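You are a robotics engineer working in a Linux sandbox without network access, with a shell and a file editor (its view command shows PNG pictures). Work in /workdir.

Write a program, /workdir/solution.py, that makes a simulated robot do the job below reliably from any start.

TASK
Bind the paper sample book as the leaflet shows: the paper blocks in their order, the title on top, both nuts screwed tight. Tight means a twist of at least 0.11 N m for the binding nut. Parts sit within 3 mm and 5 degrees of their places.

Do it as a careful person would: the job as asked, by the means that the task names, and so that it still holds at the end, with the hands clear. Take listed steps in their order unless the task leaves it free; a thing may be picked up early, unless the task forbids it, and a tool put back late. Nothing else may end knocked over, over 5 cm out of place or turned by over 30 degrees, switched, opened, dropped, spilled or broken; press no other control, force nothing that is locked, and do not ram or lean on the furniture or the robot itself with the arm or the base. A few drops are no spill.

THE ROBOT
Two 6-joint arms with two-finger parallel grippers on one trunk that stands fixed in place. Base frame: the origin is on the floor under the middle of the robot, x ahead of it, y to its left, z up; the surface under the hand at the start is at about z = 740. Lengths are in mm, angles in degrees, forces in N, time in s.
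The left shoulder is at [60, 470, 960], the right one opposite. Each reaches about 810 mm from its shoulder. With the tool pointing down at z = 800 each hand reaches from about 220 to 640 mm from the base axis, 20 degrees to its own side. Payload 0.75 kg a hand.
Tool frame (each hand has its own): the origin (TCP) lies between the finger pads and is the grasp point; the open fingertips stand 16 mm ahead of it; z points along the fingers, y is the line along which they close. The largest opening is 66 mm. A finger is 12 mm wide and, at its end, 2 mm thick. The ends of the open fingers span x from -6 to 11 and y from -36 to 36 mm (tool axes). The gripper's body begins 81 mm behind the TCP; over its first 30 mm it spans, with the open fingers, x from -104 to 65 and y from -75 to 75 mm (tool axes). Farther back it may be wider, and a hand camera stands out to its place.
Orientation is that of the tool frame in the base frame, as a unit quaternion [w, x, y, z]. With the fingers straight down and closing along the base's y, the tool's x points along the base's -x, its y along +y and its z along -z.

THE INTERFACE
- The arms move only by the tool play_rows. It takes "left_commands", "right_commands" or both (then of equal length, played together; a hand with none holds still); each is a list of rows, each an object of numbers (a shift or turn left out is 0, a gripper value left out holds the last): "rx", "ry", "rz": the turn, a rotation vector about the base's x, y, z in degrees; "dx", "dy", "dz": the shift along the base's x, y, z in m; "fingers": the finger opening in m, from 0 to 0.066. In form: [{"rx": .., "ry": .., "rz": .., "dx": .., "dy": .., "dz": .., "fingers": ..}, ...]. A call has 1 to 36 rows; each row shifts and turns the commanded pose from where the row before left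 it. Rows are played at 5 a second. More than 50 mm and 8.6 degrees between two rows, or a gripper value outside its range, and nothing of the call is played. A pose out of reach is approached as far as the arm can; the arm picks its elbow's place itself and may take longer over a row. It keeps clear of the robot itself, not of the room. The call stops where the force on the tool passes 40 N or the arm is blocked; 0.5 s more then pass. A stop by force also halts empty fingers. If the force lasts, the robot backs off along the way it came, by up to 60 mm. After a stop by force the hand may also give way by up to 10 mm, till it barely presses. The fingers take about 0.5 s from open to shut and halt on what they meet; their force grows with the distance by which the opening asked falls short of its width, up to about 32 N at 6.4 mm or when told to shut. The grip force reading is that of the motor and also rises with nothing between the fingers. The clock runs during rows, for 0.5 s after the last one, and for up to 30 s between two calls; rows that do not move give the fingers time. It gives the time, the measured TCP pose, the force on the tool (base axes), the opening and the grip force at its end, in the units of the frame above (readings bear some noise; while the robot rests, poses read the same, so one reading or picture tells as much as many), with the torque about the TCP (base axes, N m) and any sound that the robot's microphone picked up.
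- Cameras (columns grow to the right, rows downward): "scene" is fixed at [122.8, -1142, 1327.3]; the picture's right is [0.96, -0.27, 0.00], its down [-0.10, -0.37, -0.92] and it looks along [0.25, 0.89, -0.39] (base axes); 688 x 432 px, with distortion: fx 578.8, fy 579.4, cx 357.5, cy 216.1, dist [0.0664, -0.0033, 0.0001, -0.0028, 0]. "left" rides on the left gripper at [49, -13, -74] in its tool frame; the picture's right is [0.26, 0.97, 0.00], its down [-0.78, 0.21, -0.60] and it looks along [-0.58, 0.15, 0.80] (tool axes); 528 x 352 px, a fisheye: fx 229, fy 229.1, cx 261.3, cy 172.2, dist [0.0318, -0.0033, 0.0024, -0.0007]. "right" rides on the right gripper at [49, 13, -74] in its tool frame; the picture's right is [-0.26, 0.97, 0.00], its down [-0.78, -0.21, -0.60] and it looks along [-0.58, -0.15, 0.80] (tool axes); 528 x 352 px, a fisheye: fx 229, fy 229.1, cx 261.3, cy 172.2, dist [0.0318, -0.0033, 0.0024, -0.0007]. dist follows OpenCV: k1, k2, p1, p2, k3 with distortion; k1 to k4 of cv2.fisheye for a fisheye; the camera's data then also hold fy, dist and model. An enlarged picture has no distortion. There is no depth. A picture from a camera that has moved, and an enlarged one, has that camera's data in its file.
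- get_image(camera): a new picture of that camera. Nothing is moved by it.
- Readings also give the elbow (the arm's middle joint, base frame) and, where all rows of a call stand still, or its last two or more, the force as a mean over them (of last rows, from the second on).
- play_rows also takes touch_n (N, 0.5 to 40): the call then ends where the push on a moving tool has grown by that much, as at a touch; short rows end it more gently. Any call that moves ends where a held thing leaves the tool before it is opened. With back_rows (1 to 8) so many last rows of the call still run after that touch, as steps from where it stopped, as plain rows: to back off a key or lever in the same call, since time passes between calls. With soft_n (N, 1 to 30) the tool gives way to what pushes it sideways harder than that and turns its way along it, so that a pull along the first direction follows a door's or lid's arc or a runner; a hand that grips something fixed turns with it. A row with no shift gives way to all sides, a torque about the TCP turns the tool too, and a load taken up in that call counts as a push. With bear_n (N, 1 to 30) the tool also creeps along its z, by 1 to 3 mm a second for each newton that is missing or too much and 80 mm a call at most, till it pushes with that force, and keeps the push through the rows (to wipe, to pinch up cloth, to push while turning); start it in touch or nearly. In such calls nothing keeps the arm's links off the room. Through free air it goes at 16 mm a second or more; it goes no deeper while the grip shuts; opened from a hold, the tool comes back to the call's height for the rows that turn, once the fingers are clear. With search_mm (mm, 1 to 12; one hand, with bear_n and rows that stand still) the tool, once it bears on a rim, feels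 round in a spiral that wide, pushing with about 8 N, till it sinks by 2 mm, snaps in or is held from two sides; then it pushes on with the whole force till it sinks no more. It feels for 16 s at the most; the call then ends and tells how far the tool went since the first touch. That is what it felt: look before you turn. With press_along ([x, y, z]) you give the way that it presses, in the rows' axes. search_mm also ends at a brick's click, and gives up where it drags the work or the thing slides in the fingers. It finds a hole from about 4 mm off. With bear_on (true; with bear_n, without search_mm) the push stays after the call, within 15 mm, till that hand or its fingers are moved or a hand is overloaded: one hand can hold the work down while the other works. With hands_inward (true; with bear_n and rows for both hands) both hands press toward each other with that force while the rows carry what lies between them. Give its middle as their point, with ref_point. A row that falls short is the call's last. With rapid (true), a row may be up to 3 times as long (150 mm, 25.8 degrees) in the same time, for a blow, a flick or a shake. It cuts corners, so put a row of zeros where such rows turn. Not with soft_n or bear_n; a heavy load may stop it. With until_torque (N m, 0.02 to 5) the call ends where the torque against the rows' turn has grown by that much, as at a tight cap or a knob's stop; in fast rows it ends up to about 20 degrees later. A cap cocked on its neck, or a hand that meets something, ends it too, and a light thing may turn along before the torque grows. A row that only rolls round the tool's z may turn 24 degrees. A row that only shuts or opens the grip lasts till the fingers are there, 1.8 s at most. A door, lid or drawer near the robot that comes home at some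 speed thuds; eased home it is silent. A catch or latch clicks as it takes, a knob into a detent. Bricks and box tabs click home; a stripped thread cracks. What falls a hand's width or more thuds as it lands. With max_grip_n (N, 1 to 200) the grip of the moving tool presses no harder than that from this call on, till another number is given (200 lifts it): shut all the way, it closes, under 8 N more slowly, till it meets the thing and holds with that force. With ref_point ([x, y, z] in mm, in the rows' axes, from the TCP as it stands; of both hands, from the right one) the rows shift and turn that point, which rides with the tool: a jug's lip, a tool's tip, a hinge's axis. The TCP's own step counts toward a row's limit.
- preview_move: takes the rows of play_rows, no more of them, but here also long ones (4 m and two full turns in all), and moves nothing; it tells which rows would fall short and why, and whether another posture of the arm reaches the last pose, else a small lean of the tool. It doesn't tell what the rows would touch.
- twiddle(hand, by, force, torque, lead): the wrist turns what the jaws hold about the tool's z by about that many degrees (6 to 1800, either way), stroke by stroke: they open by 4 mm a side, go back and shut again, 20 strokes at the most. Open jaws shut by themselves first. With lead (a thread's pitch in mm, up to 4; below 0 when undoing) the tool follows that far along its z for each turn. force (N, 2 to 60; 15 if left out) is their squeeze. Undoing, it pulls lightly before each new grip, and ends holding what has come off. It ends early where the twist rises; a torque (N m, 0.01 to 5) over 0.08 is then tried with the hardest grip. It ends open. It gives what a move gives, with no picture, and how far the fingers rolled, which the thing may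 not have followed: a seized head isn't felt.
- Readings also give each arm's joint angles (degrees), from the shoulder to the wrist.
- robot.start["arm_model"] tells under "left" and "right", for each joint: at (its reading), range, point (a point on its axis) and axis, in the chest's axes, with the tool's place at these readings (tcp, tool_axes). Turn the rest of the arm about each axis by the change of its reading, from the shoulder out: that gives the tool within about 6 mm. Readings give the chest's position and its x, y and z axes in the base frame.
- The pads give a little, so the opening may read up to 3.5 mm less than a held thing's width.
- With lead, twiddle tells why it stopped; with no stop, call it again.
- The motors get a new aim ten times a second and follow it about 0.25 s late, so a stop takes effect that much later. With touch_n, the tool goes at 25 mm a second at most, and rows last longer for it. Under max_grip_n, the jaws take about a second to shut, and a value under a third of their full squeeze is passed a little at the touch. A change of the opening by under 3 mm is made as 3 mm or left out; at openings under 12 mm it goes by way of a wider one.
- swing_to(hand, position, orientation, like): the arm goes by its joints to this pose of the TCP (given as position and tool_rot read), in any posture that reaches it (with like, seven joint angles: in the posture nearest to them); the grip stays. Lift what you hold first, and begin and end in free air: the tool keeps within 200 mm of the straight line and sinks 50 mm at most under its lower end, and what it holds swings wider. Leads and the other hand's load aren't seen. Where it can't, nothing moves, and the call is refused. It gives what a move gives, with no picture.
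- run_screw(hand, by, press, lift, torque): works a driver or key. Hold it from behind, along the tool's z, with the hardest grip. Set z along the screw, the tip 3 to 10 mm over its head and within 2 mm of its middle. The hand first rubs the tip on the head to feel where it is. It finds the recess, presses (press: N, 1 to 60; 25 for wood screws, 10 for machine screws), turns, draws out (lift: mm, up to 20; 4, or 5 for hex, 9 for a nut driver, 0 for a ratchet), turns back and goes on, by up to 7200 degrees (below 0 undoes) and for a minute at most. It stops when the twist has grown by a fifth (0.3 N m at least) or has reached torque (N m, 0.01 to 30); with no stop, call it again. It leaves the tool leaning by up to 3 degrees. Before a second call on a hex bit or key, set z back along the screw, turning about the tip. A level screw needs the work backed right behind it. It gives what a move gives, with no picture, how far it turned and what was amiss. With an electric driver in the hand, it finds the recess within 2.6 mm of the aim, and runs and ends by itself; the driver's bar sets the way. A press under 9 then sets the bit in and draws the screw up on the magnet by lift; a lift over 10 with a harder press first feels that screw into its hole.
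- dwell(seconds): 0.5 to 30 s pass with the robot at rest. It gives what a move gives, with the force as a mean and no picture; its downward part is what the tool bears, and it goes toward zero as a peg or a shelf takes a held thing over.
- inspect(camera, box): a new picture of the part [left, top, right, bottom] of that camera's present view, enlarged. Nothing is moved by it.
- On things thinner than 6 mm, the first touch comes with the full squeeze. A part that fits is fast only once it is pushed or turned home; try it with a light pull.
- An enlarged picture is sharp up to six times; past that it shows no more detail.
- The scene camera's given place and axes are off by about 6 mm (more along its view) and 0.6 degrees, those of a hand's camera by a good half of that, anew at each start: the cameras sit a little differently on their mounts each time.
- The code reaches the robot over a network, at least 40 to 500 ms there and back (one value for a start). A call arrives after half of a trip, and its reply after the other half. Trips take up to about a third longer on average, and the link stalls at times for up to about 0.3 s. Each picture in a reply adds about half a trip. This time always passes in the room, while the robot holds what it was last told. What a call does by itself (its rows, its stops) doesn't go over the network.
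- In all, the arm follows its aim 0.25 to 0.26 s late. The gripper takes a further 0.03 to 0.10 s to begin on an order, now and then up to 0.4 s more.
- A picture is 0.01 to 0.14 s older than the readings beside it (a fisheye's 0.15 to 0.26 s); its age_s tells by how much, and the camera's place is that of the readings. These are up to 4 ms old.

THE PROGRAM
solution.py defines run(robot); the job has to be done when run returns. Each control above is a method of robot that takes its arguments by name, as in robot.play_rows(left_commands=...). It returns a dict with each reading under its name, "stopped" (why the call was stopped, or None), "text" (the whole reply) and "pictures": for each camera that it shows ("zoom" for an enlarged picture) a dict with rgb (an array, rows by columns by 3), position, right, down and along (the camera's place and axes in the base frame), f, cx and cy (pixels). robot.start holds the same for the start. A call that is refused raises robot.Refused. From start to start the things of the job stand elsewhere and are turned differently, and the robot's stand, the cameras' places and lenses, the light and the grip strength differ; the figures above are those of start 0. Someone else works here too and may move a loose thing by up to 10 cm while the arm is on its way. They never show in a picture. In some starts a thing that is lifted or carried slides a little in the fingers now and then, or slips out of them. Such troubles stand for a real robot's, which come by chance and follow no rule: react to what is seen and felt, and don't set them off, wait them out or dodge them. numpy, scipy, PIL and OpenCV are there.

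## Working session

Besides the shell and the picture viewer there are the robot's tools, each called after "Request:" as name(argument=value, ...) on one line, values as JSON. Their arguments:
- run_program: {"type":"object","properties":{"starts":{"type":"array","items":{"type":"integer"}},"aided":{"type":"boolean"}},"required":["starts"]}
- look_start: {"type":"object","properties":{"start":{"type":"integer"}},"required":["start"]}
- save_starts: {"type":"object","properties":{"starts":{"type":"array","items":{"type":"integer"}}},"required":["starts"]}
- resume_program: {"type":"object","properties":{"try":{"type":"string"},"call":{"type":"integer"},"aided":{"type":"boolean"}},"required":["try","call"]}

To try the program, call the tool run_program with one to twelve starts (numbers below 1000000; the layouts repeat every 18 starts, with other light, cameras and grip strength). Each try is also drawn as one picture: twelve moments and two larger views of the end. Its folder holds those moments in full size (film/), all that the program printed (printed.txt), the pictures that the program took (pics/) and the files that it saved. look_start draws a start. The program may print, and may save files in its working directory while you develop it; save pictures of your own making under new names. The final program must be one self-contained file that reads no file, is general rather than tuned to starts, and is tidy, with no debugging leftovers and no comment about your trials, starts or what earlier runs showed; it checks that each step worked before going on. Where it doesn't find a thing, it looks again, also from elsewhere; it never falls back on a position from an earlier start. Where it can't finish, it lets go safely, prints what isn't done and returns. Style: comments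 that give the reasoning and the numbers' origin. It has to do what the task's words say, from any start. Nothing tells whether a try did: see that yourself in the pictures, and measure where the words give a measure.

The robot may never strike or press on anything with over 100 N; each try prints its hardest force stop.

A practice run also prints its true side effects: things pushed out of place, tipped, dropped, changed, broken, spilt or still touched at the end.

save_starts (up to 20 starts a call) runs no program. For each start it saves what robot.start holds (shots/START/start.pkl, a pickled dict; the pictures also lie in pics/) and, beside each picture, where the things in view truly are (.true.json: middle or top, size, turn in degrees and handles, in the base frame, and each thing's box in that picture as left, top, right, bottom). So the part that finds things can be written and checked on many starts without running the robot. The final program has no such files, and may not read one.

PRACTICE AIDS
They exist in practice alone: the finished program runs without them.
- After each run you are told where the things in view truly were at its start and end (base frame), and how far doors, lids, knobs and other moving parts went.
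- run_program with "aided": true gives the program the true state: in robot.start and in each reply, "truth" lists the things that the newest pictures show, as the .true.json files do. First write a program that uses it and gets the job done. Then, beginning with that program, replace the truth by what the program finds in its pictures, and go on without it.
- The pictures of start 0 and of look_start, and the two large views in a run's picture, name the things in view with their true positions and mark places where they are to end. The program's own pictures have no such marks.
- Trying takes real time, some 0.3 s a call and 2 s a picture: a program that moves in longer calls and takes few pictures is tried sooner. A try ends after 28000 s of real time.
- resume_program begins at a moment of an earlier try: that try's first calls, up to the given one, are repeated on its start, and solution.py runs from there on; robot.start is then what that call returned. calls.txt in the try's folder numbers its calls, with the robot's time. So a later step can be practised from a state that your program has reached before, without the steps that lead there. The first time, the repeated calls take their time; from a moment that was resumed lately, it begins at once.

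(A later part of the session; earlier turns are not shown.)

Request:
run_program(starts=[36,38,40,41,42,44,45,46,47,48,49,50], aided=false)

```text
start 36: the program ran to its end; ended at 1386 s after 918 calls; force stops 0; side effects: none; picture: runs/043_start36/film.png
truly, at the start (base frame, mm): back cover middle [468.0, 54.0, 768.0], turned -54.0 degrees; blue paper block middle [399.0, -279.0, 760.0], turned -90.0 degrees; green paper block middle [313.0, 316.0, 760.0], turned -91.0 degrees; yellow paper block middle [503.0, 313.0, 760.0], turned -94.0 degrees; pink paper block middle [304.0, -279.0, 760.0], turned -91.0 degrees; white paper block middle [408.0, 315.0, 760.0], turned -91.0 degrees; front cover middle [494.0, -278.0, 757.0], turned -93.0 degrees; binding nut middle [466.0, 183.0, 753.0], turned 15.0 degrees; binding nut middle [505.0, -172.0, 753.0], turned 172.0 degrees; cover board middle [389.0, -269.0, 748.0], turned -90.0 degrees; paper board middle [398.0, 305.0, 748.0], turned -91.0 degrees; sample book leaflet middle [705.0, 33.0, 873.0], turned -79.0 degrees
truly, at the end (base frame, mm): back cover middle [285.0, 17.0, 768.0], turned -87.0 degrees; blue paper block middle [284.0, 17.0, 747.0], turned -87.0 degrees; green paper block middle [284.0, 17.0, 755.0], turned -87.0 degrees; yellow paper block middle [285.0, 17.0, 763.0], turned -87.0 degrees; pink paper block middle [285.0, 17.0, 771.0], turned -87.0 degrees; white paper block middle [285.0, 17.0, 779.0], turned -87.0 degrees; front cover middle [285.0, 17.0, 784.0], turned -87.0 degrees; binding nut middle [301.0, 58.0, 791.0], turned -124.0 degrees; binding nut middle [305.0, -22.0, 791.0], turned 148.0 degrees; paper board middle [398.0, 305.0,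 748.0], turned -91.0 degrees; cover board middle [390.0, -269.0, 748.0], turned -90.0 degrees
OK

start 38: the program ran to its end; ended at 1336 s after 820 calls; force stops 0; side effects: none; picture: runs/043_start38/film.png
truly, at the start (base frame, mm): back cover middle [536.0, 10.0, 768.0], turned 166.0 degrees; blue paper block middle [489.0, -280.0, 760.0], turned -95.0 degrees; green paper block middle [398.0, 357.0, 760.0], turned -98.0 degrees; yellow paper block middle [586.0, 332.0, 760.0], turned -101.0 degrees; pink paper block middle [395.0, -274.0, 760.0], turned -95.0 degrees; white paper block middle [492.0, 344.0, 760.0], turned -98.0 degrees; front cover middle [584.0, -287.0, 757.0], turned -97.0 degrees; binding nut middle [363.0, 219.0, 750.0], turned 0.0 degrees; binding nut middle [563.0, -153.0, 753.0], turned -33.0 degrees; cover board middle [480.0, -270.0, 748.0], turned -94.0 degrees
truly, at the end (base frame, mm): back cover middle [378.0, 1.0, 768.0], turned -88.0 degrees; blue paper block middle [378.0, 2.0, 747.0], turned -88.0 degrees; green paper block middle [378.0, 2.0, 755.0], turned -88.0 degrees; yellow paper block middle [379.0, 2.0, 763.0], turned -88.0 degrees; pink paper block middle [378.0, 2.0, 771.0], turned -88.0 degrees; white paper block middle [379.0, 2.0, 779.0], turned -88.0 degrees; front cover middle [379.0, 2.0, 784.0], turned -88.0 degrees; binding nut middle [395.0, 42.0, 791.0], turned -23.0 degrees; binding nut middle [398.0, -38.0, 791.0], turned -45.0 degrees; paper board middle [481.0, 335.0, 748.0], turned -97.0 degrees; cover board middle [480.0, -270.0, 748.0], turned -94.0 degrees
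OK

start 40: the program ran to its end; ended at 592 s after 362 calls; force stops 0; side effects: none; picture: runs/043_start40/film.png
truly, at the start (base frame, mm): back cover middle [412.0, 30.0, 768.0], turned -102.0 degrees; blue paper block middle [399.0, -279.0, 760.0], turned -90.0 degrees; green paper block middle [305.0, 299.0, 760.0], turned -84.0 degrees; yellow paper block middle [494.0, 320.0, 760.0], turned -87.0 degrees; pink paper block middle [304.0, -281.0, 760.0], turned -90.0 degrees; white paper block middle [399.0, 309.0, 760.0], turned -84.0 degrees; front cover middle [494.0, -277.0, 757.0], turned -92.0 degrees; binding nut middle [479.0, 193.0, 753.0], turned 4.0 degrees; binding nut middle [330.0, -154.0, 753.0], turned 28.0 degrees; cover board middle [389.0, -269.0, 748.0], turned -89.0 degrees; paper board middle [390.0, 298.0, 748.0], turned -84.0 degrees
truly, at the end (base frame, mm): back cover middle [274.0, -3.0, 768.0], turned -90.0 degrees; blue paper block middle [273.0, -4.0, 747.0], turned -90.0 degrees; green paper block middle [274.0, -4.0, 755.0], turned -90.0 degrees; yellow paper block middle [273.0, -3.0, 763.0], turned -90.0 degrees; pink paper block middle [274.0, -3.0, 771.0], turned -90.0 degrees; white paper block middle [274.0, -4.0, 779.0], turned -90.0 degrees; front cover middle [494.0, -277.0, 757.0], turned -92.0 degrees; binding nut middle [479.0, 193.0, 753.0], turned 4.0 degrees; binding nut middle [330.0, -154.0, 753.0], turned 28.0 degrees; paper board middle [390.0, 298.0, 748.0], turned -84.0 degrees; cover board middle [389.0, -269.0, 748.0], turned -89.0 degrees
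FAIL threading the front cover: Trouble('the book cannot be measured')

start 41: the program ran to its end; ended at 1363 s after 954 calls; force stops 0; side effects: none; picture: runs/043_start41/film.png
truly, at the start (base frame, mm): back cover middle [599.0, -39.0, 768.0], turned -14.0 degrees; blue paper block middle [540.0, -305.0, 760.0], turned -91.0 degrees; green paper block middle [443.0, 304.0, 760.0], turned -94.0 degrees; yellow paper block middle [633.0, 293.0, 760.0], turned -97.0 degrees; pink paper block middle [445.0, -305.0, 760.0], turned -91.0 degrees; white paper block middle [538.0, 299.0, 760.0], turned -93.0 degrees; front cover middle [635.0, -306.0, 757.0], turned -93.0 degrees; binding nut middle [469.0, 399.0, 753.0], turned -100.0 degrees; binding nut middle [442.0, -191.0, 753.0], turned -158.0 degrees; cover board middle [530.0, -295.0, 748.0], turned -90.0 degrees; paper board middle [528.0, 289.0, 748.0], turned -93.0 degrees
truly, at the end (base frame, mm): back cover middle [424.0, 1.0, 768.0], turned -91.0 degrees; blue paper block middle [424.0, 0.0, 747.0], turned -90.0 degrees; green paper block middle [423.0, 1.0, 755.0], turned -91.0 degrees; yellow paper block middle [423.0, 1.0, 763.0], turned -91.0 degrees; pink paper block middle [423.0, 1.0, 771.0], turned -91.0 degrees; white paper block middle [424.0, 1.0, 779.0], turned -91.0 degrees; front cover middle [424.0, 1.0, 784.0], turned -91.0 degrees; binding nut middle [442.0, 41.0, 791.0], turned 137.0 degrees; binding nut middle [441.0, -39.0, 791.0], turned -166.0 degrees; paper board middle [528.0, 289.0, 748.0], turned -93.0 degrees; cover board middle [531.0, -296.0, 748.0], turned -90.0 degrees
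OK

start 42: the program ran to its end; ended at 814 s after 453 calls; force stops 0; side effects: none; picture: runs/043_start42/film.png
truly, at the start (base frame, mm): back cover middle [402.0, 112.0, 768.0], turned -82.0 degrees; blue paper block middle [380.0, -255.0, 760.0], turned -95.0 degrees; green paper block middle [289.0, 402.0, 760.0], turned -85.0 degrees; yellow paper block middle [478.0, 420.0, 760.0], turned -88.0 degrees; pink paper block middle [285.0, -248.0, 760.0], turned -95.0 degrees; white paper block middle [384.0, 411.0, 760.0], turned -85.0 degrees; front cover middle [475.0, -261.0, 757.0], turned -97.0 degrees; binding nut middle [284.0, 279.0, 753.0], turned 177.0 degrees; binding nut middle [397.0, -115.0, 750.0], turned -171.0 degrees; cover board middle [371.0, -244.0, 748.0], turned -94.0 degrees; sample book leaflet middle [658.0, 120.0, 873.0], turned -88.0 degrees; paper board middle [375.0, 400.0, 748.0], turned -84.0 degrees
truly, at the end (base frame, mm): back cover middle [253.0, -7.0, 768.0], turned -92.0 degrees; blue paper block middle [252.0, -7.0, 747.0], turned -92.0 degrees; green paper block middle [253.0, -7.0, 755.0], turned -92.0 degrees; yellow paper block middle [253.0, -7.0, 763.0], turned -92.0 degrees; pink paper block middle [252.0, -6.0, 771.0], turned -92.0 degrees; white paper block middle [252.0, -7.0, 779.0], turned -92.0 degrees; front cover middle [252.0, -7.0, 784.0], turned -92.0 degrees; binding nut middle [272.0, 33.0, 797.0], turned -66.0 degrees; binding nut middle [397.0, -115.0, 750.0], turned -171.0 degrees; paper board middle [375.0, 400.0, 748.0], turned -84.0 degrees; cover board middle [371.0, -244.0, 748.0], turned -94.0 degrees
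FAIL screwing on the first nut: Trouble('the book cannot be held')

start 44: the program ran to its end; ended at 471 s after 246 calls; force stops 0; side effects: none; picture: runs/043_start44/film.png
truly, at the start (base frame, mm): back cover middle [522.0, 68.0, 768.0], turned 104.0 degrees; blue paper block middle [440.0, -204.0, 760.0], turned -94.0 degrees; green paper block middle [356.0, 339.0, 760.0], turned -89.0 degrees; yellow paper block middle [546.0, 343.0, 760.0], turned -92.0 degrees; pink paper block middle [345.0, -198.0, 760.0], turned -95.0 degrees; white paper block middle [451.0, 341.0, 760.0], turned -89.0 degrees; front cover middle [535.0, -209.0, 757.0], turned -97.0 degrees; binding nut middle [298.0, 319.0, 753.0], turned 136.0 degrees; binding nut middle [530.0, -80.0, 753.0], turned -46.0 degrees; cover board middle [431.0, -193.0, 748.0], turned -94.0 degrees; paper board middle [441.0, 331.0, 748.0], turned -89.0 degrees
truly, at the end (base frame, mm): back cover middle [322.0, 14.0, 768.0], turned -89.0 degrees; blue paper block middle [323.0, 14.0, 747.0], turned -89.0 degrees; green paper block middle [322.0, 14.0, 755.0], turned -89.0 degrees; yellow paper block middle [323.0, 13.0, 763.0], turned -89.0 degrees; pink paper block middle [345.0, -198.0, 760.0], turned -95.0 degrees; white paper block middle [451.0, 341.0, 760.0], turned -89.0 degrees; front cover middle [535.0, -209.0, 757.0], turned -97.0 degrees; binding nut middle [298.0, 319.0, 753.0], turned 136.0 degrees; binding nut middle [530.0, -80.0, 753.0], turned -46.0 degrees; paper board middle [441.0, 331.0, 748.0], turned -89.0 degrees; cover board middle [431.0, -193.0, 748.0], turned -94.0 degrees
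FAIL threading the pink block: Trouble('the book cannot be measured')

start 45: the program ran to its end; ended at 1262 s after 821 calls; force stops 0; side effects: none; picture: runs/043_start45/film.png
truly, at the start (base frame, mm): back cover middle [487.0, 67.0, 768.0], turned 46.0 degrees; blue paper block middle [449.0, -211.0, 760.0], turned -91.0 degrees; green paper block middle [365.0, 365.0, 760.0], turned -91.0 degrees; yellow paper block middle [555.0, 365.0, 760.0], turned -93.0 degrees; pink paper block middle [354.0, -211.0, 760.0], turned -91.0 degrees; white paper block middle [460.0, 365.0, 760.0], turned -90.0 degrees; front cover middle [544.0, -210.0, 757.0], turned -93.0 degrees; binding nut middle [293.0, 288.0, 749.0], turned 155.0 degrees; binding nut middle [329.0, -102.0, 753.0], turned 162.0 degrees; paper board middle [450.0, 355.0, 748.0], turned -90.0 degrees; cover board middle [439.0, -201.0, 748.0], turned -90.0 degrees
truly, at the end (base frame, mm): back cover middle [338.0, 14.0, 768.0], turned -90.0 degrees; blue paper block middle [338.0, 14.0, 747.0], turned -90.0 degrees; green paper block middle [338.0, 14.0, 755.0], turned -90.0 degrees; yellow paper block middle [339.0, 14.0, 763.0], turned -90.0 degrees; pink paper block middle [338.0, 14.0, 771.0], turned -90.0 degrees; white paper block middle [339.0, 14.0, 779.0], turned -90.0 degrees; front cover middle [339.0, 14.0, 784.0], turned -90.0 degrees; binding nut middle [357.0, 53.0, 791.0], turned 13.0 degrees; binding nut middle [356.0, -27.0, 791.0], turned 134.0 degrees; paper board middle [446.0, 352.0, 748.0], turned -90.0 degrees; cover board middle [439.0, -201.0, 748.0], turned -90.0 degrees
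OK

start 46: the program ran to its end; ended at 1616 s after 888 calls; force stops 0; side effects: none; picture: runs/043_start46/film.png
truly, at the start (base frame, mm): back cover middle [500.0, 70.0, 768.0], turned -154.0 degrees; blue paper block middle [486.0, -303.0, 760.0], turned -94.0 degrees; green paper block middle [397.0, 321.0, 760.0], turned -95.0 degrees; yellow paper block middle [586.0, 305.0, 760.0], turned -98.0 degrees; pink paper block middle [391.0, -298.0, 760.0], turned -94.0 degrees; white paper block middle [491.0, 313.0, 760.0], turned -95.0 degrees; front cover middle [581.0, -308.0, 757.0], turned -96.0 degrees; binding nut middle [416.0, 177.0, 749.0], turned 106.0 degrees; binding nut middle [502.0, -162.0, 749.0], turned -54.0 degrees; cover board middle [476.0, -293.0, 748.0], turned -93.0 degrees; paper board middle [481.0, 304.0, 748.0], turned -95.0 degrees
truly, at the end (base frame, mm): back cover middle [374.0, -3.0, 768.0], turned -89.0 degrees; blue paper block middle [373.0, -2.0, 747.0], turned -89.0 degrees; green paper block middle [373.0, -2.0, 755.0], turned -89.0 degrees; yellow paper block middle [374.0, -2.0, 763.0], turned -89.0 degrees; pink paper block middle [374.0, -2.0, 771.0], turned -89.0 degrees; white paper block middle [374.0, -2.0, 779.0], turned -89.0 degrees; front cover middle [374.0, -3.0, 784.0], turned -89.0 degrees; binding nut middle [391.0, 38.0, 791.0], turned -48.0 degrees; binding nut middle [393.0, -42.0, 791.0], turned -36.0 degrees; paper board middle [481.0, 304.0, 748.0], turned -95.0 degrees; cover board middle [476.0, -292.0, 748.0], turned -93.0 degrees
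OK

start 47: the program ran to its end; ended at 86 s after 47 calls; force stops 0; side effects: none; picture: runs/043_start47/film.png
truly, at the start (base frame, mm): back cover middle [544.0, 170.0, 768.0], turned 121.0 degrees; blue paper block middle [547.0, -208.0, 760.0], turned -86.0 degrees; green paper block middle [432.0, 447.0, 760.0], turned -91.0 degrees; yellow paper block middle [622.0, 446.0, 760.0], turned -94.0 degrees; pink paper block middle [452.0, -217.0, 760.0], turned -86.0 degrees; white paper block middle [527.0, 446.0, 760.0], turned -90.0 degrees; front cover middle [642.0, -199.0, 757.0], turned -88.0 degrees; binding nut middle [638.0, 325.0, 753.0], turned -2.0 degrees; binding nut middle [544.0, -91.0, 753.0], turned 151.0 degrees; cover board middle [536.0, -199.0, 748.0], turned -85.0 degrees; paper board middle [517.0, 436.0, 748.0], turned -90.0 degrees
truly, at the end (base frame, mm): back cover middle [544.0, 170.0, 768.0], turned 121.0 degrees; blue paper block middle [547.0, -208.0, 760.0], turned -86.0 degrees; green paper block middle [432.0, 447.0, 760.0], turned -91.0 degrees; yellow paper block middle [622.0, 446.0, 760.0], turned -94.0 degrees; pink paper block middle [452.0, -217.0, 760.0], turned -86.0 degrees; white paper block middle [527.0, 446.0, 760.0], turned -90.0 degrees; front cover middle [642.0, -199.0, 757.0], turned -88.0 degrees; binding nut middle [638.0, 325.0, 753.0], turned -2.0 degrees; binding nut middle [544.0, -91.0, 753.0], turned 151.0 degrees; paper board middle [517.0, 436.0, 748.0], turned -90.0 degrees; cover board middle [536.0, -199.0, 748.0], turned -85.0 degrees
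FAIL laying the back cover ready: Trouble('the front cover is nowhere to be seen')

start 48: the program ran to its end; ended at 1174 s after 733 calls; force stops 0; side effects: none; picture: runs/043_start48/film.png
truly, at the start (base frame, mm): back cover middle [423.0, 13.0, 768.0], turned -50.0 degrees; blue paper block middle [394.0, -319.0, 760.0], turned -95.0 degrees; green paper block middle [310.0, 309.0, 760.0], turned -91.0 degrees; yellow paper block middle [500.0, 309.0, 760.0], turned -93.0 degrees; pink paper block middle [299.0, -313.0, 760.0], turned -95.0 degrees; white paper block middle [405.0, 309.0, 760.0], turned -90.0 degrees; front cover middle [489.0, -326.0, 757.0], turned -97.0 degrees; binding nut middle [332.0, 406.0, 753.0], turned 110.0 degrees; binding nut middle [491.0, -196.0, 753.0], turned 131.0 degrees; cover board middle [385.0, -309.0, 748.0], turned -94.0 degrees; paper board middle [394.0, 299.0, 748.0], turned -90.0 degrees; sample book leaflet middle [687.0, 125.0, 873.0], turned -97.0 degrees
truly, at the end (base frame, mm): back cover middle [290.0, -6.0, 768.0], turned -93.0 degrees; blue paper block middle [290.0, -7.0, 747.0], turned -92.0 degrees; green paper block middle [290.0, -7.0, 755.0], turned -92.0 degrees; yellow paper block middle [289.0, -6.0, 763.0], turned -92.0 degrees; pink paper block middle [290.0, -6.0, 771.0], turned -92.0 degrees; white paper block middle [290.0, -7.0, 779.0], turned -92.0 degrees; front cover middle [290.0, -6.0, 784.0], turned -92.0 degrees; binding nut middle [310.0, 33.0, 791.0], turned 35.0 degrees; binding nut middle [306.0, -47.0, 791.0], turned 99.0 degrees; cover board middle [384.0, -307.0, 748.0], turned -93.0 degrees; paper board middle [395.0, 298.0, 748.0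], turned -90.0 degrees
OK

start 49: the program ran to its end; ended at 1410 s after 840 calls; force stops 0; side effects: none; picture: runs/043_start49/film.png
truly, at the start (base frame, mm): back cover middle [489.0, 122.0, 768.0], turned 100.0 degrees; blue paper block middle [456.0, -171.0, 760.0], turned -90.0 degrees; green paper block middle [359.0, 436.0, 760.0], turned -92.0 degrees; yellow paper block middle [549.0, 431.0, 760.0], turned -95.0 degrees; pink paper block middle [361.0, -173.0, 760.0], turned -90.0 degrees; white paper block middle [454.0, 434.0, 760.0], turned -92.0 degrees; front cover middle [551.0, -169.0, 757.0], turned -92.0 degrees; binding nut middle [535.0, 270.0, 745.0], turned -55.0 degrees; binding nut middle [302.0, -223.0, 753.0], turned 16.0 degrees; cover board middle [445.0, -161.0, 748.0], turned -89.0 degrees; paper board middle [444.0, 424.0, 748.0], turned -92.0 degrees
truly, at the end (base frame, mm): back cover middle [337.0, 43.0, 768.0], turned -88.0 degrees; blue paper block middle [337.0, 44.0, 747.0], turned -88.0 degrees; green paper block middle [337.0, 44.0, 755.0], turned -88.0 degrees; yellow paper block middle [337.0, 44.0, 763.0], turned -88.0 degrees; pink paper block middle [337.0, 44.0, 771.0], turned -88.0 degrees; white paper block middle [337.0, 44.0, 779.0], turned -88.0 degrees; front cover middle [337.0, 43.0, 784.0], turned -88.0 degrees; binding nut middle [354.0, 84.0, 791.0], turned 122.0 degrees; binding nut middle [356.0, 4.0, 791.0], turned -51.0 degrees; paper board middle [444.0, 424.0, 748.0], turned -92.0 degrees; cover board middle [445.0, -161.0, 748.0], turned -89.0 degrees
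OK

start 50: the program ran to its end; ended at 1203 s after 788 calls; force stops 0; side effects: none; picture: runs/043_start50/film.png
truly, at the start (base frame, mm): back cover middle [492.0, 26.0, 768.0], turned 167.0 degrees; blue paper block middle [446.0, -222.0, 760.0], turned -89.0 degrees; green paper block middle [353.0, 363.0, 760.0], turned -88.0 degrees; yellow paper block middle [543.0, 371.0, 760.0], turned -91.0 degrees; pink paper block middle [351.0, -226.0, 760.0], turned -89.0 degrees; white paper block middle [448.0, 367.0, 760.0], turned -88.0 degrees; front cover middle [541.0, -219.0, 757.0], turned -91.0 degrees; binding nut middle [364.0, 267.0, 753.0], turned 15.0 degrees; binding nut middle [374.0, -316.0, 753.0], turned 171.0 degrees; cover board middle [435.0, -213.0, 748.0], turned -88.0 degrees
truly, at the end (base frame, mm): back cover middle [336.0, 2.0, 768.0], turned -92.0 degrees; blue paper block middle [335.0, 2.0, 747.0], turned -92.0 degrees; green paper block middle [336.0, 2.0, 755.0], turned -92.0 degrees; yellow paper block middle [336.0, 2.0, 763.0], turned -92.0 degrees; pink paper block middle [336.0, 2.0, 771.0], turned -92.0 degrees; white paper block middle [336.0, 2.0, 779.0], turned -92.0 degrees; front cover middle [336.0, 3.0, 784.0], turned -92.0 degrees; binding nut middle [356.0, 42.0, 791.0], turned -90.0 degrees; binding nut middle [352.0, -38.0, 791.0], turned 148.0 degrees; paper board middle [438.0, 356.0, 748.0], turned -88.0 degrees; cover board middle [435.0, -213.0, 748.0], turned -88.0 degrees
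OK
```

```bash
cd /workdir; for s in 40 44; do echo "#### $s"; cut -c1-230 runs/043_start$s/out.txt | tail -32; done; cat d13.py d37.py dev.py
```

```text
#### 40
  gaps [1.45 0.76] off [0.56 3.39 0.56 3.44] shares 0.96 0.84 [274.71  -1.46 741.06  -0.06   0.03 -90.77] tilt 0.7
== threading the pink block call 219 pic 47 real 359 cpu 12
  pick miss [-0.07  0.6  -0.61  0.18 -0.08  0.09]
  viewpoint [-36. -22.]
  held change [-0.17 -0.07  0.68  0.17  0.01  0.13] share 0.99
  tips [-0.72 -0.41  0.36  0.21  0.22  0.11] share 0.94 0.95 vis 1.00
  lower -0.1 short 5/2.6 6/0.8 5/0.7 5/0.6 5/0.6 5/0.5 5/1.2 5/0.5 5/1.1 4/1.1 4/1.0 3/0.0 2/0.6 -1/0.2 -3/0.7 -6/1.2 -11/1.6 -14/0.9 -14/3.4S -14/4.4S -18/3.1 -25/4.0 -28/1.1 -29/0.4 push -1.3
  gaps [0.49 0.77] off [-0.54  0.24 -0.54  0.34] shares 0.95 0.85 [274.46  -3.15 742.57   0.06   0.04 -89.78] tilt 0.3
== threading the white block call 261 pic 51 real 430 cpu 13
  pick miss [-0.83  0.1  -0.6  -0.07  0.38 -0.33]
  viewpoint [ 36. -22.]
  held change [-0.06 -0.07 -0.16  0.27  0.05  0.17] share 1.00
  tips [ 1.14 -0.37 -0.94  0.09 -0.16 -0.05] share 0.96 0.98 vis 1.00
  lower 21.7 short 7/2.5 6/2.0 6/0.6 7/0.6 7/0.7 7/0.7 7/0.8 7/0.7 7/0.7 7/0.7 7/1.3 7/0.3 7/0.4 6/0.8 5/1.0 5/0.2 5/0.5 0/1.9 push -2.1
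  viewpoint [ 36. -22.]
  held change [-0.   -0.01 -0.04 -0.03 -0.01  0.  ] share 1.00
  tips [-0.4   0.02  0.11  0.01 -0.04 -0.01] share 0.95 0.98 vis 1.00
  lower 1.0 short 7/2.6 7/0.7 7/0.6 7/1.3 7/0.8 7/0.2 7/0.7 6/0.4 6/0.3 4/0.5 -2/1.8 -3/0.5 -6/2.2 -10/1.4 -12/0.1 -13/2.9S -13/5.1S -16/2.6 -20/1.2 -20/1.0 -20/0.7 -20/0.7 -20/0.8 push 8.3
  gaps [-0.67 -1.13] off [-0.23 -0.2  -0.22  0.45] shares 0.95 0.93 [274.25  -2.93 742.99   0.04   0.   -89.76] tilt 0.4
== threading the front cover call 323 pic 56 real 527 cpu 14
Traceback (most recent call last):
  File "solution.py", line 9, in run
    TAG[0]='nut%d'%(k-7) if k>6 else name.split()[2]; print('==',name,calls(),'pic',len(LOG),'real %.0f cpu %.0f'%(time.time()-t0,time.process_time())); step(); save(b,'s%d'%k)
                                                                                                                                                         ~~~~^^
  File "/workdir/book.py", line 1197, in add_layer
    self.check_book(self.plan_grip(part)[0])
    ~~~~~~~~~~~~~~~^^^^^^^^^^^^^^^^^^^^^^^^^
  File "/workdir/book.py", line 1164, in check_book
    raise Trouble('the book cannot be measured')
book.Trouble: the book cannot be measured
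V2 unaided
END FAIL threading the front cover: Trouble('the book cannot be measured') call 362 real 658
#### 44
  viewpoint [-36. -26.]
  held change [-1.01 -0.06  0.03 -0.06  0.09  0.03] share 1.00
  tips [-0.06 -0.31  0.1  -0.07 -0.13  0.09] share 0.93 0.99 vis 1.00
  lower 2.3 short 5/3.8 6/0.3 6/0.7 6/0.2 5/0.1 1/0.9 1/0.8 1/0.7 1/0.6 1/0.6 1/1.3 1/1.1 -3/1.1 -6/2.5 -9/1.5 -11/0.5 -16/2.2 -20/0.3 -23/0.2 -28/1.4 -32/0.8 -33/0.2 -37/1.0 -44/3.4 -48/0.6 -51/0.7 -51/1.2 -51/1.1 -51/1.2 -51/1.2
  gaps [0.47 0.56] off [-0.43 -0.28 -0.43 -0.11] shares 0.93 0.93 [319.6   17.62 740.83   0.03   0.07 -90.56] tilt 0.2
== threading the green block call 128 pic 39 real 239 cpu 10
  pick miss [-2.23  0.67 -0.85  0.05  0.32 -0.15]
  viewpoint [ 36. -22.]
  held change [0.01 0.04 0.31 1.48 0.03 0.14] share 1.00
  tips [ 0.23 -0.02 -1.09  0.14 -0.13  0.13] share 0.96 0.99 vis 0.94
  lower 0.7 short 5/2.2 5/1.0 5/0.4 5/0.3 4/0.3 3/0.6 0/0.6 -2/1.0 -6/2.3 -10/1.7 -13/0.9 -16/1.0 -19/0.1 -26/3.4 -30/0.4 -34/1.7 -38/0.3 -40/0.6 -44/0.4 -44/0.4 -44/0.5 -44/0.6 -44/0.7 -44/0.8 push 8.5
  gaps [0.64 0.22] off [-0.44 -0.46 -0.44 -0.66] shares 0.97 0.97 [322.89  11.6  740.39  -0.04   0.1  -88.89] tilt 0.3
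== threading the yellow block call 170 pic 43 real 308 cpu 11
  pick miss [-0.18  0.14 -1.19  0.1   0.1  -0.32]
  viewpoint [ 36. -22.]
  held change [-0.01  0.06 -0.15  0.39  0.04 -0.09] share 1.00
  tips [ 0.35 -0.31  0.5  -0.25 -0.13 -0.06] share 0.96 0.99 vis 0.93
  lower -0.1 short 8/1.7 7/0.9 8/0.5 8/0.9 8/0.5 7/0.4 5/0.3 4/0.6 3/0.6 -2/1.3 -5/2.0 -8/1.6 -12/1.5 -13/3.1S -14/4.8S -20/7.2 -25/2.6 -27/1.8 -30/2.5 -33/1.2 -37/0.4 -37/0.4 push 3.1
  gaps [1.22 0.31] off [0.73 0.37 0.74 0.47] shares 0.95 0.89 [323.16  11.   740.89  -0.04  -0.1  -88.56] tilt 0.8
== threading the pink block call 207 pic 46 real 367 cpu 12
Traceback (most recent call last):
  File "solution.py", line 9, in run
    TAG[0]='nut%d'%(k-7) if k>6 else name.split()[2]; print('==',name,calls(),'pic',len(LOG),'real %.0f cpu %.0f'%(time.time()-t0,time.process_time())); step(); save(b,'s%d'%k)
                                                                                                                                                         ~~~~^^
  File "/workdir/book.py", line 1197, in add_layer
    self.check_book(self.plan_grip(part)[0])
    ~~~~~~~~~~~~~~~^^^^^^^^^^^^^^^^^^^^^^^^^
  File "/workdir/book.py", line 1164, in check_book
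    raise Trouble('the book cannot be measured')
book.Trouble: the book cannot be measured
V2 unaided
END FAIL threading the pink block: Trouble('the book cannot be measured') call 246 real 489
from dev import *
import glob
run=sys.argv[1]; D=pickle.load(open(run+'/log.pkl','rb')); L=D['log']
a,b=int(sys.argv[2]),int(sys.argv[3])
print(len(L))
ims=[]
for k in list(range(len(L)))[a:b if b else None]:
    l=L[k]; im=draw(V(l),mask=True); cv2.putText(im,f"{k} {l['side']} {l['tag']}",(5,20),0,.7,(0,0,255),2); ims.append(im)
sheet(ims,int(sys.argv[4]) if len(sys.argv)>4 else 4,int(sys.argv[5]) if len(sys.argv)>5 else 360)
from dev import *
ims=[]
for spec in sys.argv[3:]:
    run,ks=spec.split(':'); L=pickle.load(open('runs/'+run+'/log.pkl','rb'))['log']
    for k in map(int,ks.split(',')):
        l=L[k]; im=draw(V(l),mask=True); cv2.putText(im,f"{run[-2:]}/{k} {l['side']} {l['tag']}",(5,20),0,.7,(0,0,255),2); ims.append(im)
sheet(ims,int(sys.argv[1]),int(sys.argv[2]))
import pickle,json,sys,time
sys.path.insert(0,'/workdir')
from plot import grid,plot
from book import *
np.set_printoptions(precision=2,suppress=True,linewidth=200)
class Fake:
    def __init__(s,st): s.start=st
def truth(s):
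    d={}
    for c in ('left','right','scene'):
        e={}
        for t in json.load(open(f'/workdir/shots/{s%18}/pics/000_{c}.true.json'))['things']: e.setdefault(t['name'],[]).append(t)
        for k in e:
            if len(e[k])>len(d.get(k,[])): d[k]=e[k]
    return d
def view_of(a,l):
    v=View(l['pic'],a.tool(l['q'])@a.mount,a.mount,l['opening']); v.q=l['q']; return v
def draw(v,pts=(),k=1,cols=((0,0,255),(0,255,0),(255,0,0)),mask=False):
    im=v.rgb[:,:,::-1].copy()
    if mask: im[v.clear==0]=im[v.clear==0]//2+np.uint8([60,0,0])
    im=cv2.resize(im,None,fx=k,fy=k,interpolation=cv2.INTER_CUBIC)
    for P,c in zip(pts,cols):
        if len(P):
            for u in v.pixels(P):
                if abs(u).max()<5000: cv2.circle(im,tuple(int(x) for x in (u+.5)*k),1,c,-1)
    return im
def drawfit(f,k=1):
    P=carry(f.pose,f.outline[:,:3]); return draw(f.view,[P[~f.matched&f.visible],P[f.matched],P[~f.visible]],k)
def sheet(ims,n,size=400):
    out=[]
    for i in ims:
        k=size/max(i.shape[:2]); i=cv2.resize(i,None,fx=k,fy=k,interpolation=cv2.INTER_AREA); out.append(np.pad(i,((0,size-i.shape[0]),(0,size-i.shape[1]),(0,0))))
    cv2.imwrite('/workdir/view/a.png',grid(out,n))
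def V(l):
    v=View(l['pic'],l['camera'],l['mount'],l['opening']); v.q=l['q']; return v
```

```bash
cd /workdir && for s in 42 47; do echo "#### $s"; cut -c1-230 runs/043_start$s/out.txt | tail -42; done
```

```text
#### 42
  viewpoint [ 36. -22.]
  held change [ 0.03  0.12  0.04 -0.62  0.04 -0.12] share 1.00
  tips [ 0.81 -0.48 -0.91  0.04  0.09  0.25] share 0.94 0.98 vis 1.00
  lower 1.5 short 6/2.0 7/0.9 7/0.6 6/1.5 6/1.4 6/1.0 6/0.4 6/1.1 6/1.0 6/0.8 6/0.7 6/0.5 5/1.4 5/0.2 3/0.2 2/0.8 -1/1.4 -3/0.9 -6/2.5 -8/0.7 -13/2.1 -17/1.8 -19/0.2 -20/0.3 -20/0.4 -20/0.3 -20/0.3 -20/0.2 push 8.7
  gaps [0.71 0.57] off [ 0.52 -0.87  0.52 -0.8 ] shares 0.95 0.80 [260.98  -1.58 743.48  -0.03  -0.01 -91.76] tilt 0.4
== threading the front cover call 324 pic 57 real 566 cpu 15
  pick miss [-0.66 -0.11  0.36 -0.2   0.24 -0.1 ]
  viewpoint [-32. -24.]
  held change [ 0.08 -0.04 -0.38  0.62 -0.37 -0.04] share 0.99
  tips [-1.07  0.3  -0.11 -0.04  0.22 -0.02] share 0.91 0.95 vis 1.00
  lower 0.3 short 6/2.8 7/0.6 7/0.5 5/0.1 4/0.7 4/0.6 2/0.8 -1/1.5 -1/1.1 -3/0.1 -7/2.8 -12/2.1 -13/1.8 push -0.6
  gaps [-0.38 -0.4 ] off [ 0.41 -0.35  0.41 -0.33] shares 0.97 1.00 [258.35  -0.3  738.9   -0.04   0.   -91.94] tilt 0.1
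== screwing on the first nut call 356 pic 61 real 659 cpu 16
  nut [289.68 283.23 753.31] [0. 0. 1.] moved [-1.05 -0.07  1.35]
  nut miss [ 0.46 -0.1   0.72 -0.09 -0.18 -0.04] lean 0
  held [ 0.84  0.02 11.37] tilt 2.1 share 1.00 0.97
  rough [-0.03  0.06 -0.39  0.25 -0.2  -0.03] 0.99 post [-0.12  0.49  0.02] 1.00
  nut depth 5.0 6/2.4 6/0.5 6/0.7 5/1.5 4/0.4 3/0.4 1/0.4 -1/0.7 -4/1.4 -5/1.4 -5/0.9 -5/0.6 -5/0.6 push 8.8
  on book [-39.17  19.26  56.97] 0.91
   [407 ["right hand out of reach, approached as far as the arm can: row 3 (row 3: the arm would meet the robot's body; short by 4.0 mm and 0.0 degrees)"]]
  hold [-1.07 -2.14 -9.  ]
   [420 ["right hand out of reach, approached as far as the arm can: row 3 (row 3: the arm would meet the robot's body; short by 5.0 mm and 0.0 degrees)"]]
  hold [-0.85 -0.82 -9.59]
   [433 ["right hand out of reach, approached as far as the arm can: row 3 (row 3: the arm would meet the robot's body; short by 4.0 mm and 0.0 degrees)"]]
  hold [-1.68 -2.23 -9.91]
   [445 ["right hand out of reach, approached as far as the arm can: row 3 (row 3: the arm would meet the robot's body; short by 5.0 mm and 0.0 degrees)"]]
  hold [ 0.24  0.7  -9.58]
Traceback (most recent call last):
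  File "solution.py", line 9, in run
    TAG[0]='nut%d'%(k-7) if k>6 else name.split()[2]; print('==',name,calls(),'pic',len(LOG),'real %.0f cpu %.0f'%(time.time()-t0,time.process_time())); step(); save(b,'s%d'%k)
                                                                                                                                                         ~~~~^^
  File "/workdir/book.py", line 1507, in add_nut
    self.tighten(arm, nut)
    ~~~~~~~~~~~~^^^^^^^^^^
  File "/workdir/book.py", line 1473, in tighten
    self.hold_book(arm.other)
    ~~~~~~~~~~~~~~^^^^^^^^^^^
  File "/workdir/book.py", line 1421, in hold_book
    raise Trouble('the book cannot be held')
book.Trouble: the book cannot be held
V2 unaided
END FAIL screwing on the first nut: Trouble('the book cannot be held') call 453 real 850
#### 47
== laying the back cover ready call 0 pic 0 real 0 cpu 0
Traceback (most recent call last):
  File "solution.py", line 9, in run
    TAG[0]='nut%d'%(k-7) if k>6 else name.split()[2]; print('==',name,calls(),'pic',len(LOG),'real %.0f cpu %.0f'%(time.time()-t0,time.process_time())); step(); save(b,'s%d'%k)
                                                                                                                                                         ~~~~^^
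  File "/workdir/book.py", line 1518, in prepare
    self.find(part)
    ~~~~~~~~~^^^^^^
  File "/workdir/book.py", line 868, in find
    part.pose = self.search(part, recognise, since)
                ~~~~~~~~~~~^^^^^^^^^^^^^^^^^^^^^^^^
  File "/workdir/book.py", line 860, in search
    raise Trouble(f'the {thing.name} is nowhere to be seen')
book.Trouble: the front cover is nowhere to be seen
V2 unaided
END FAIL laying the back cover ready: Trouble('the front cover is nowhere to be seen') call 47 real 92
```

```bash
cd /workdir && export OMP_NUM_THREADS=1 && timeout 200 python d13.py runs/043_start40 54 66 4 360 && cp view/a.png view/b.png && timeout 200 python d13.py runs/043_start44 44 56 4 360 && cp view/a.png view/c.png && timeout 200 python d13.py runs/043_start47 0 20 5 320
```

```text
68
58
19
```

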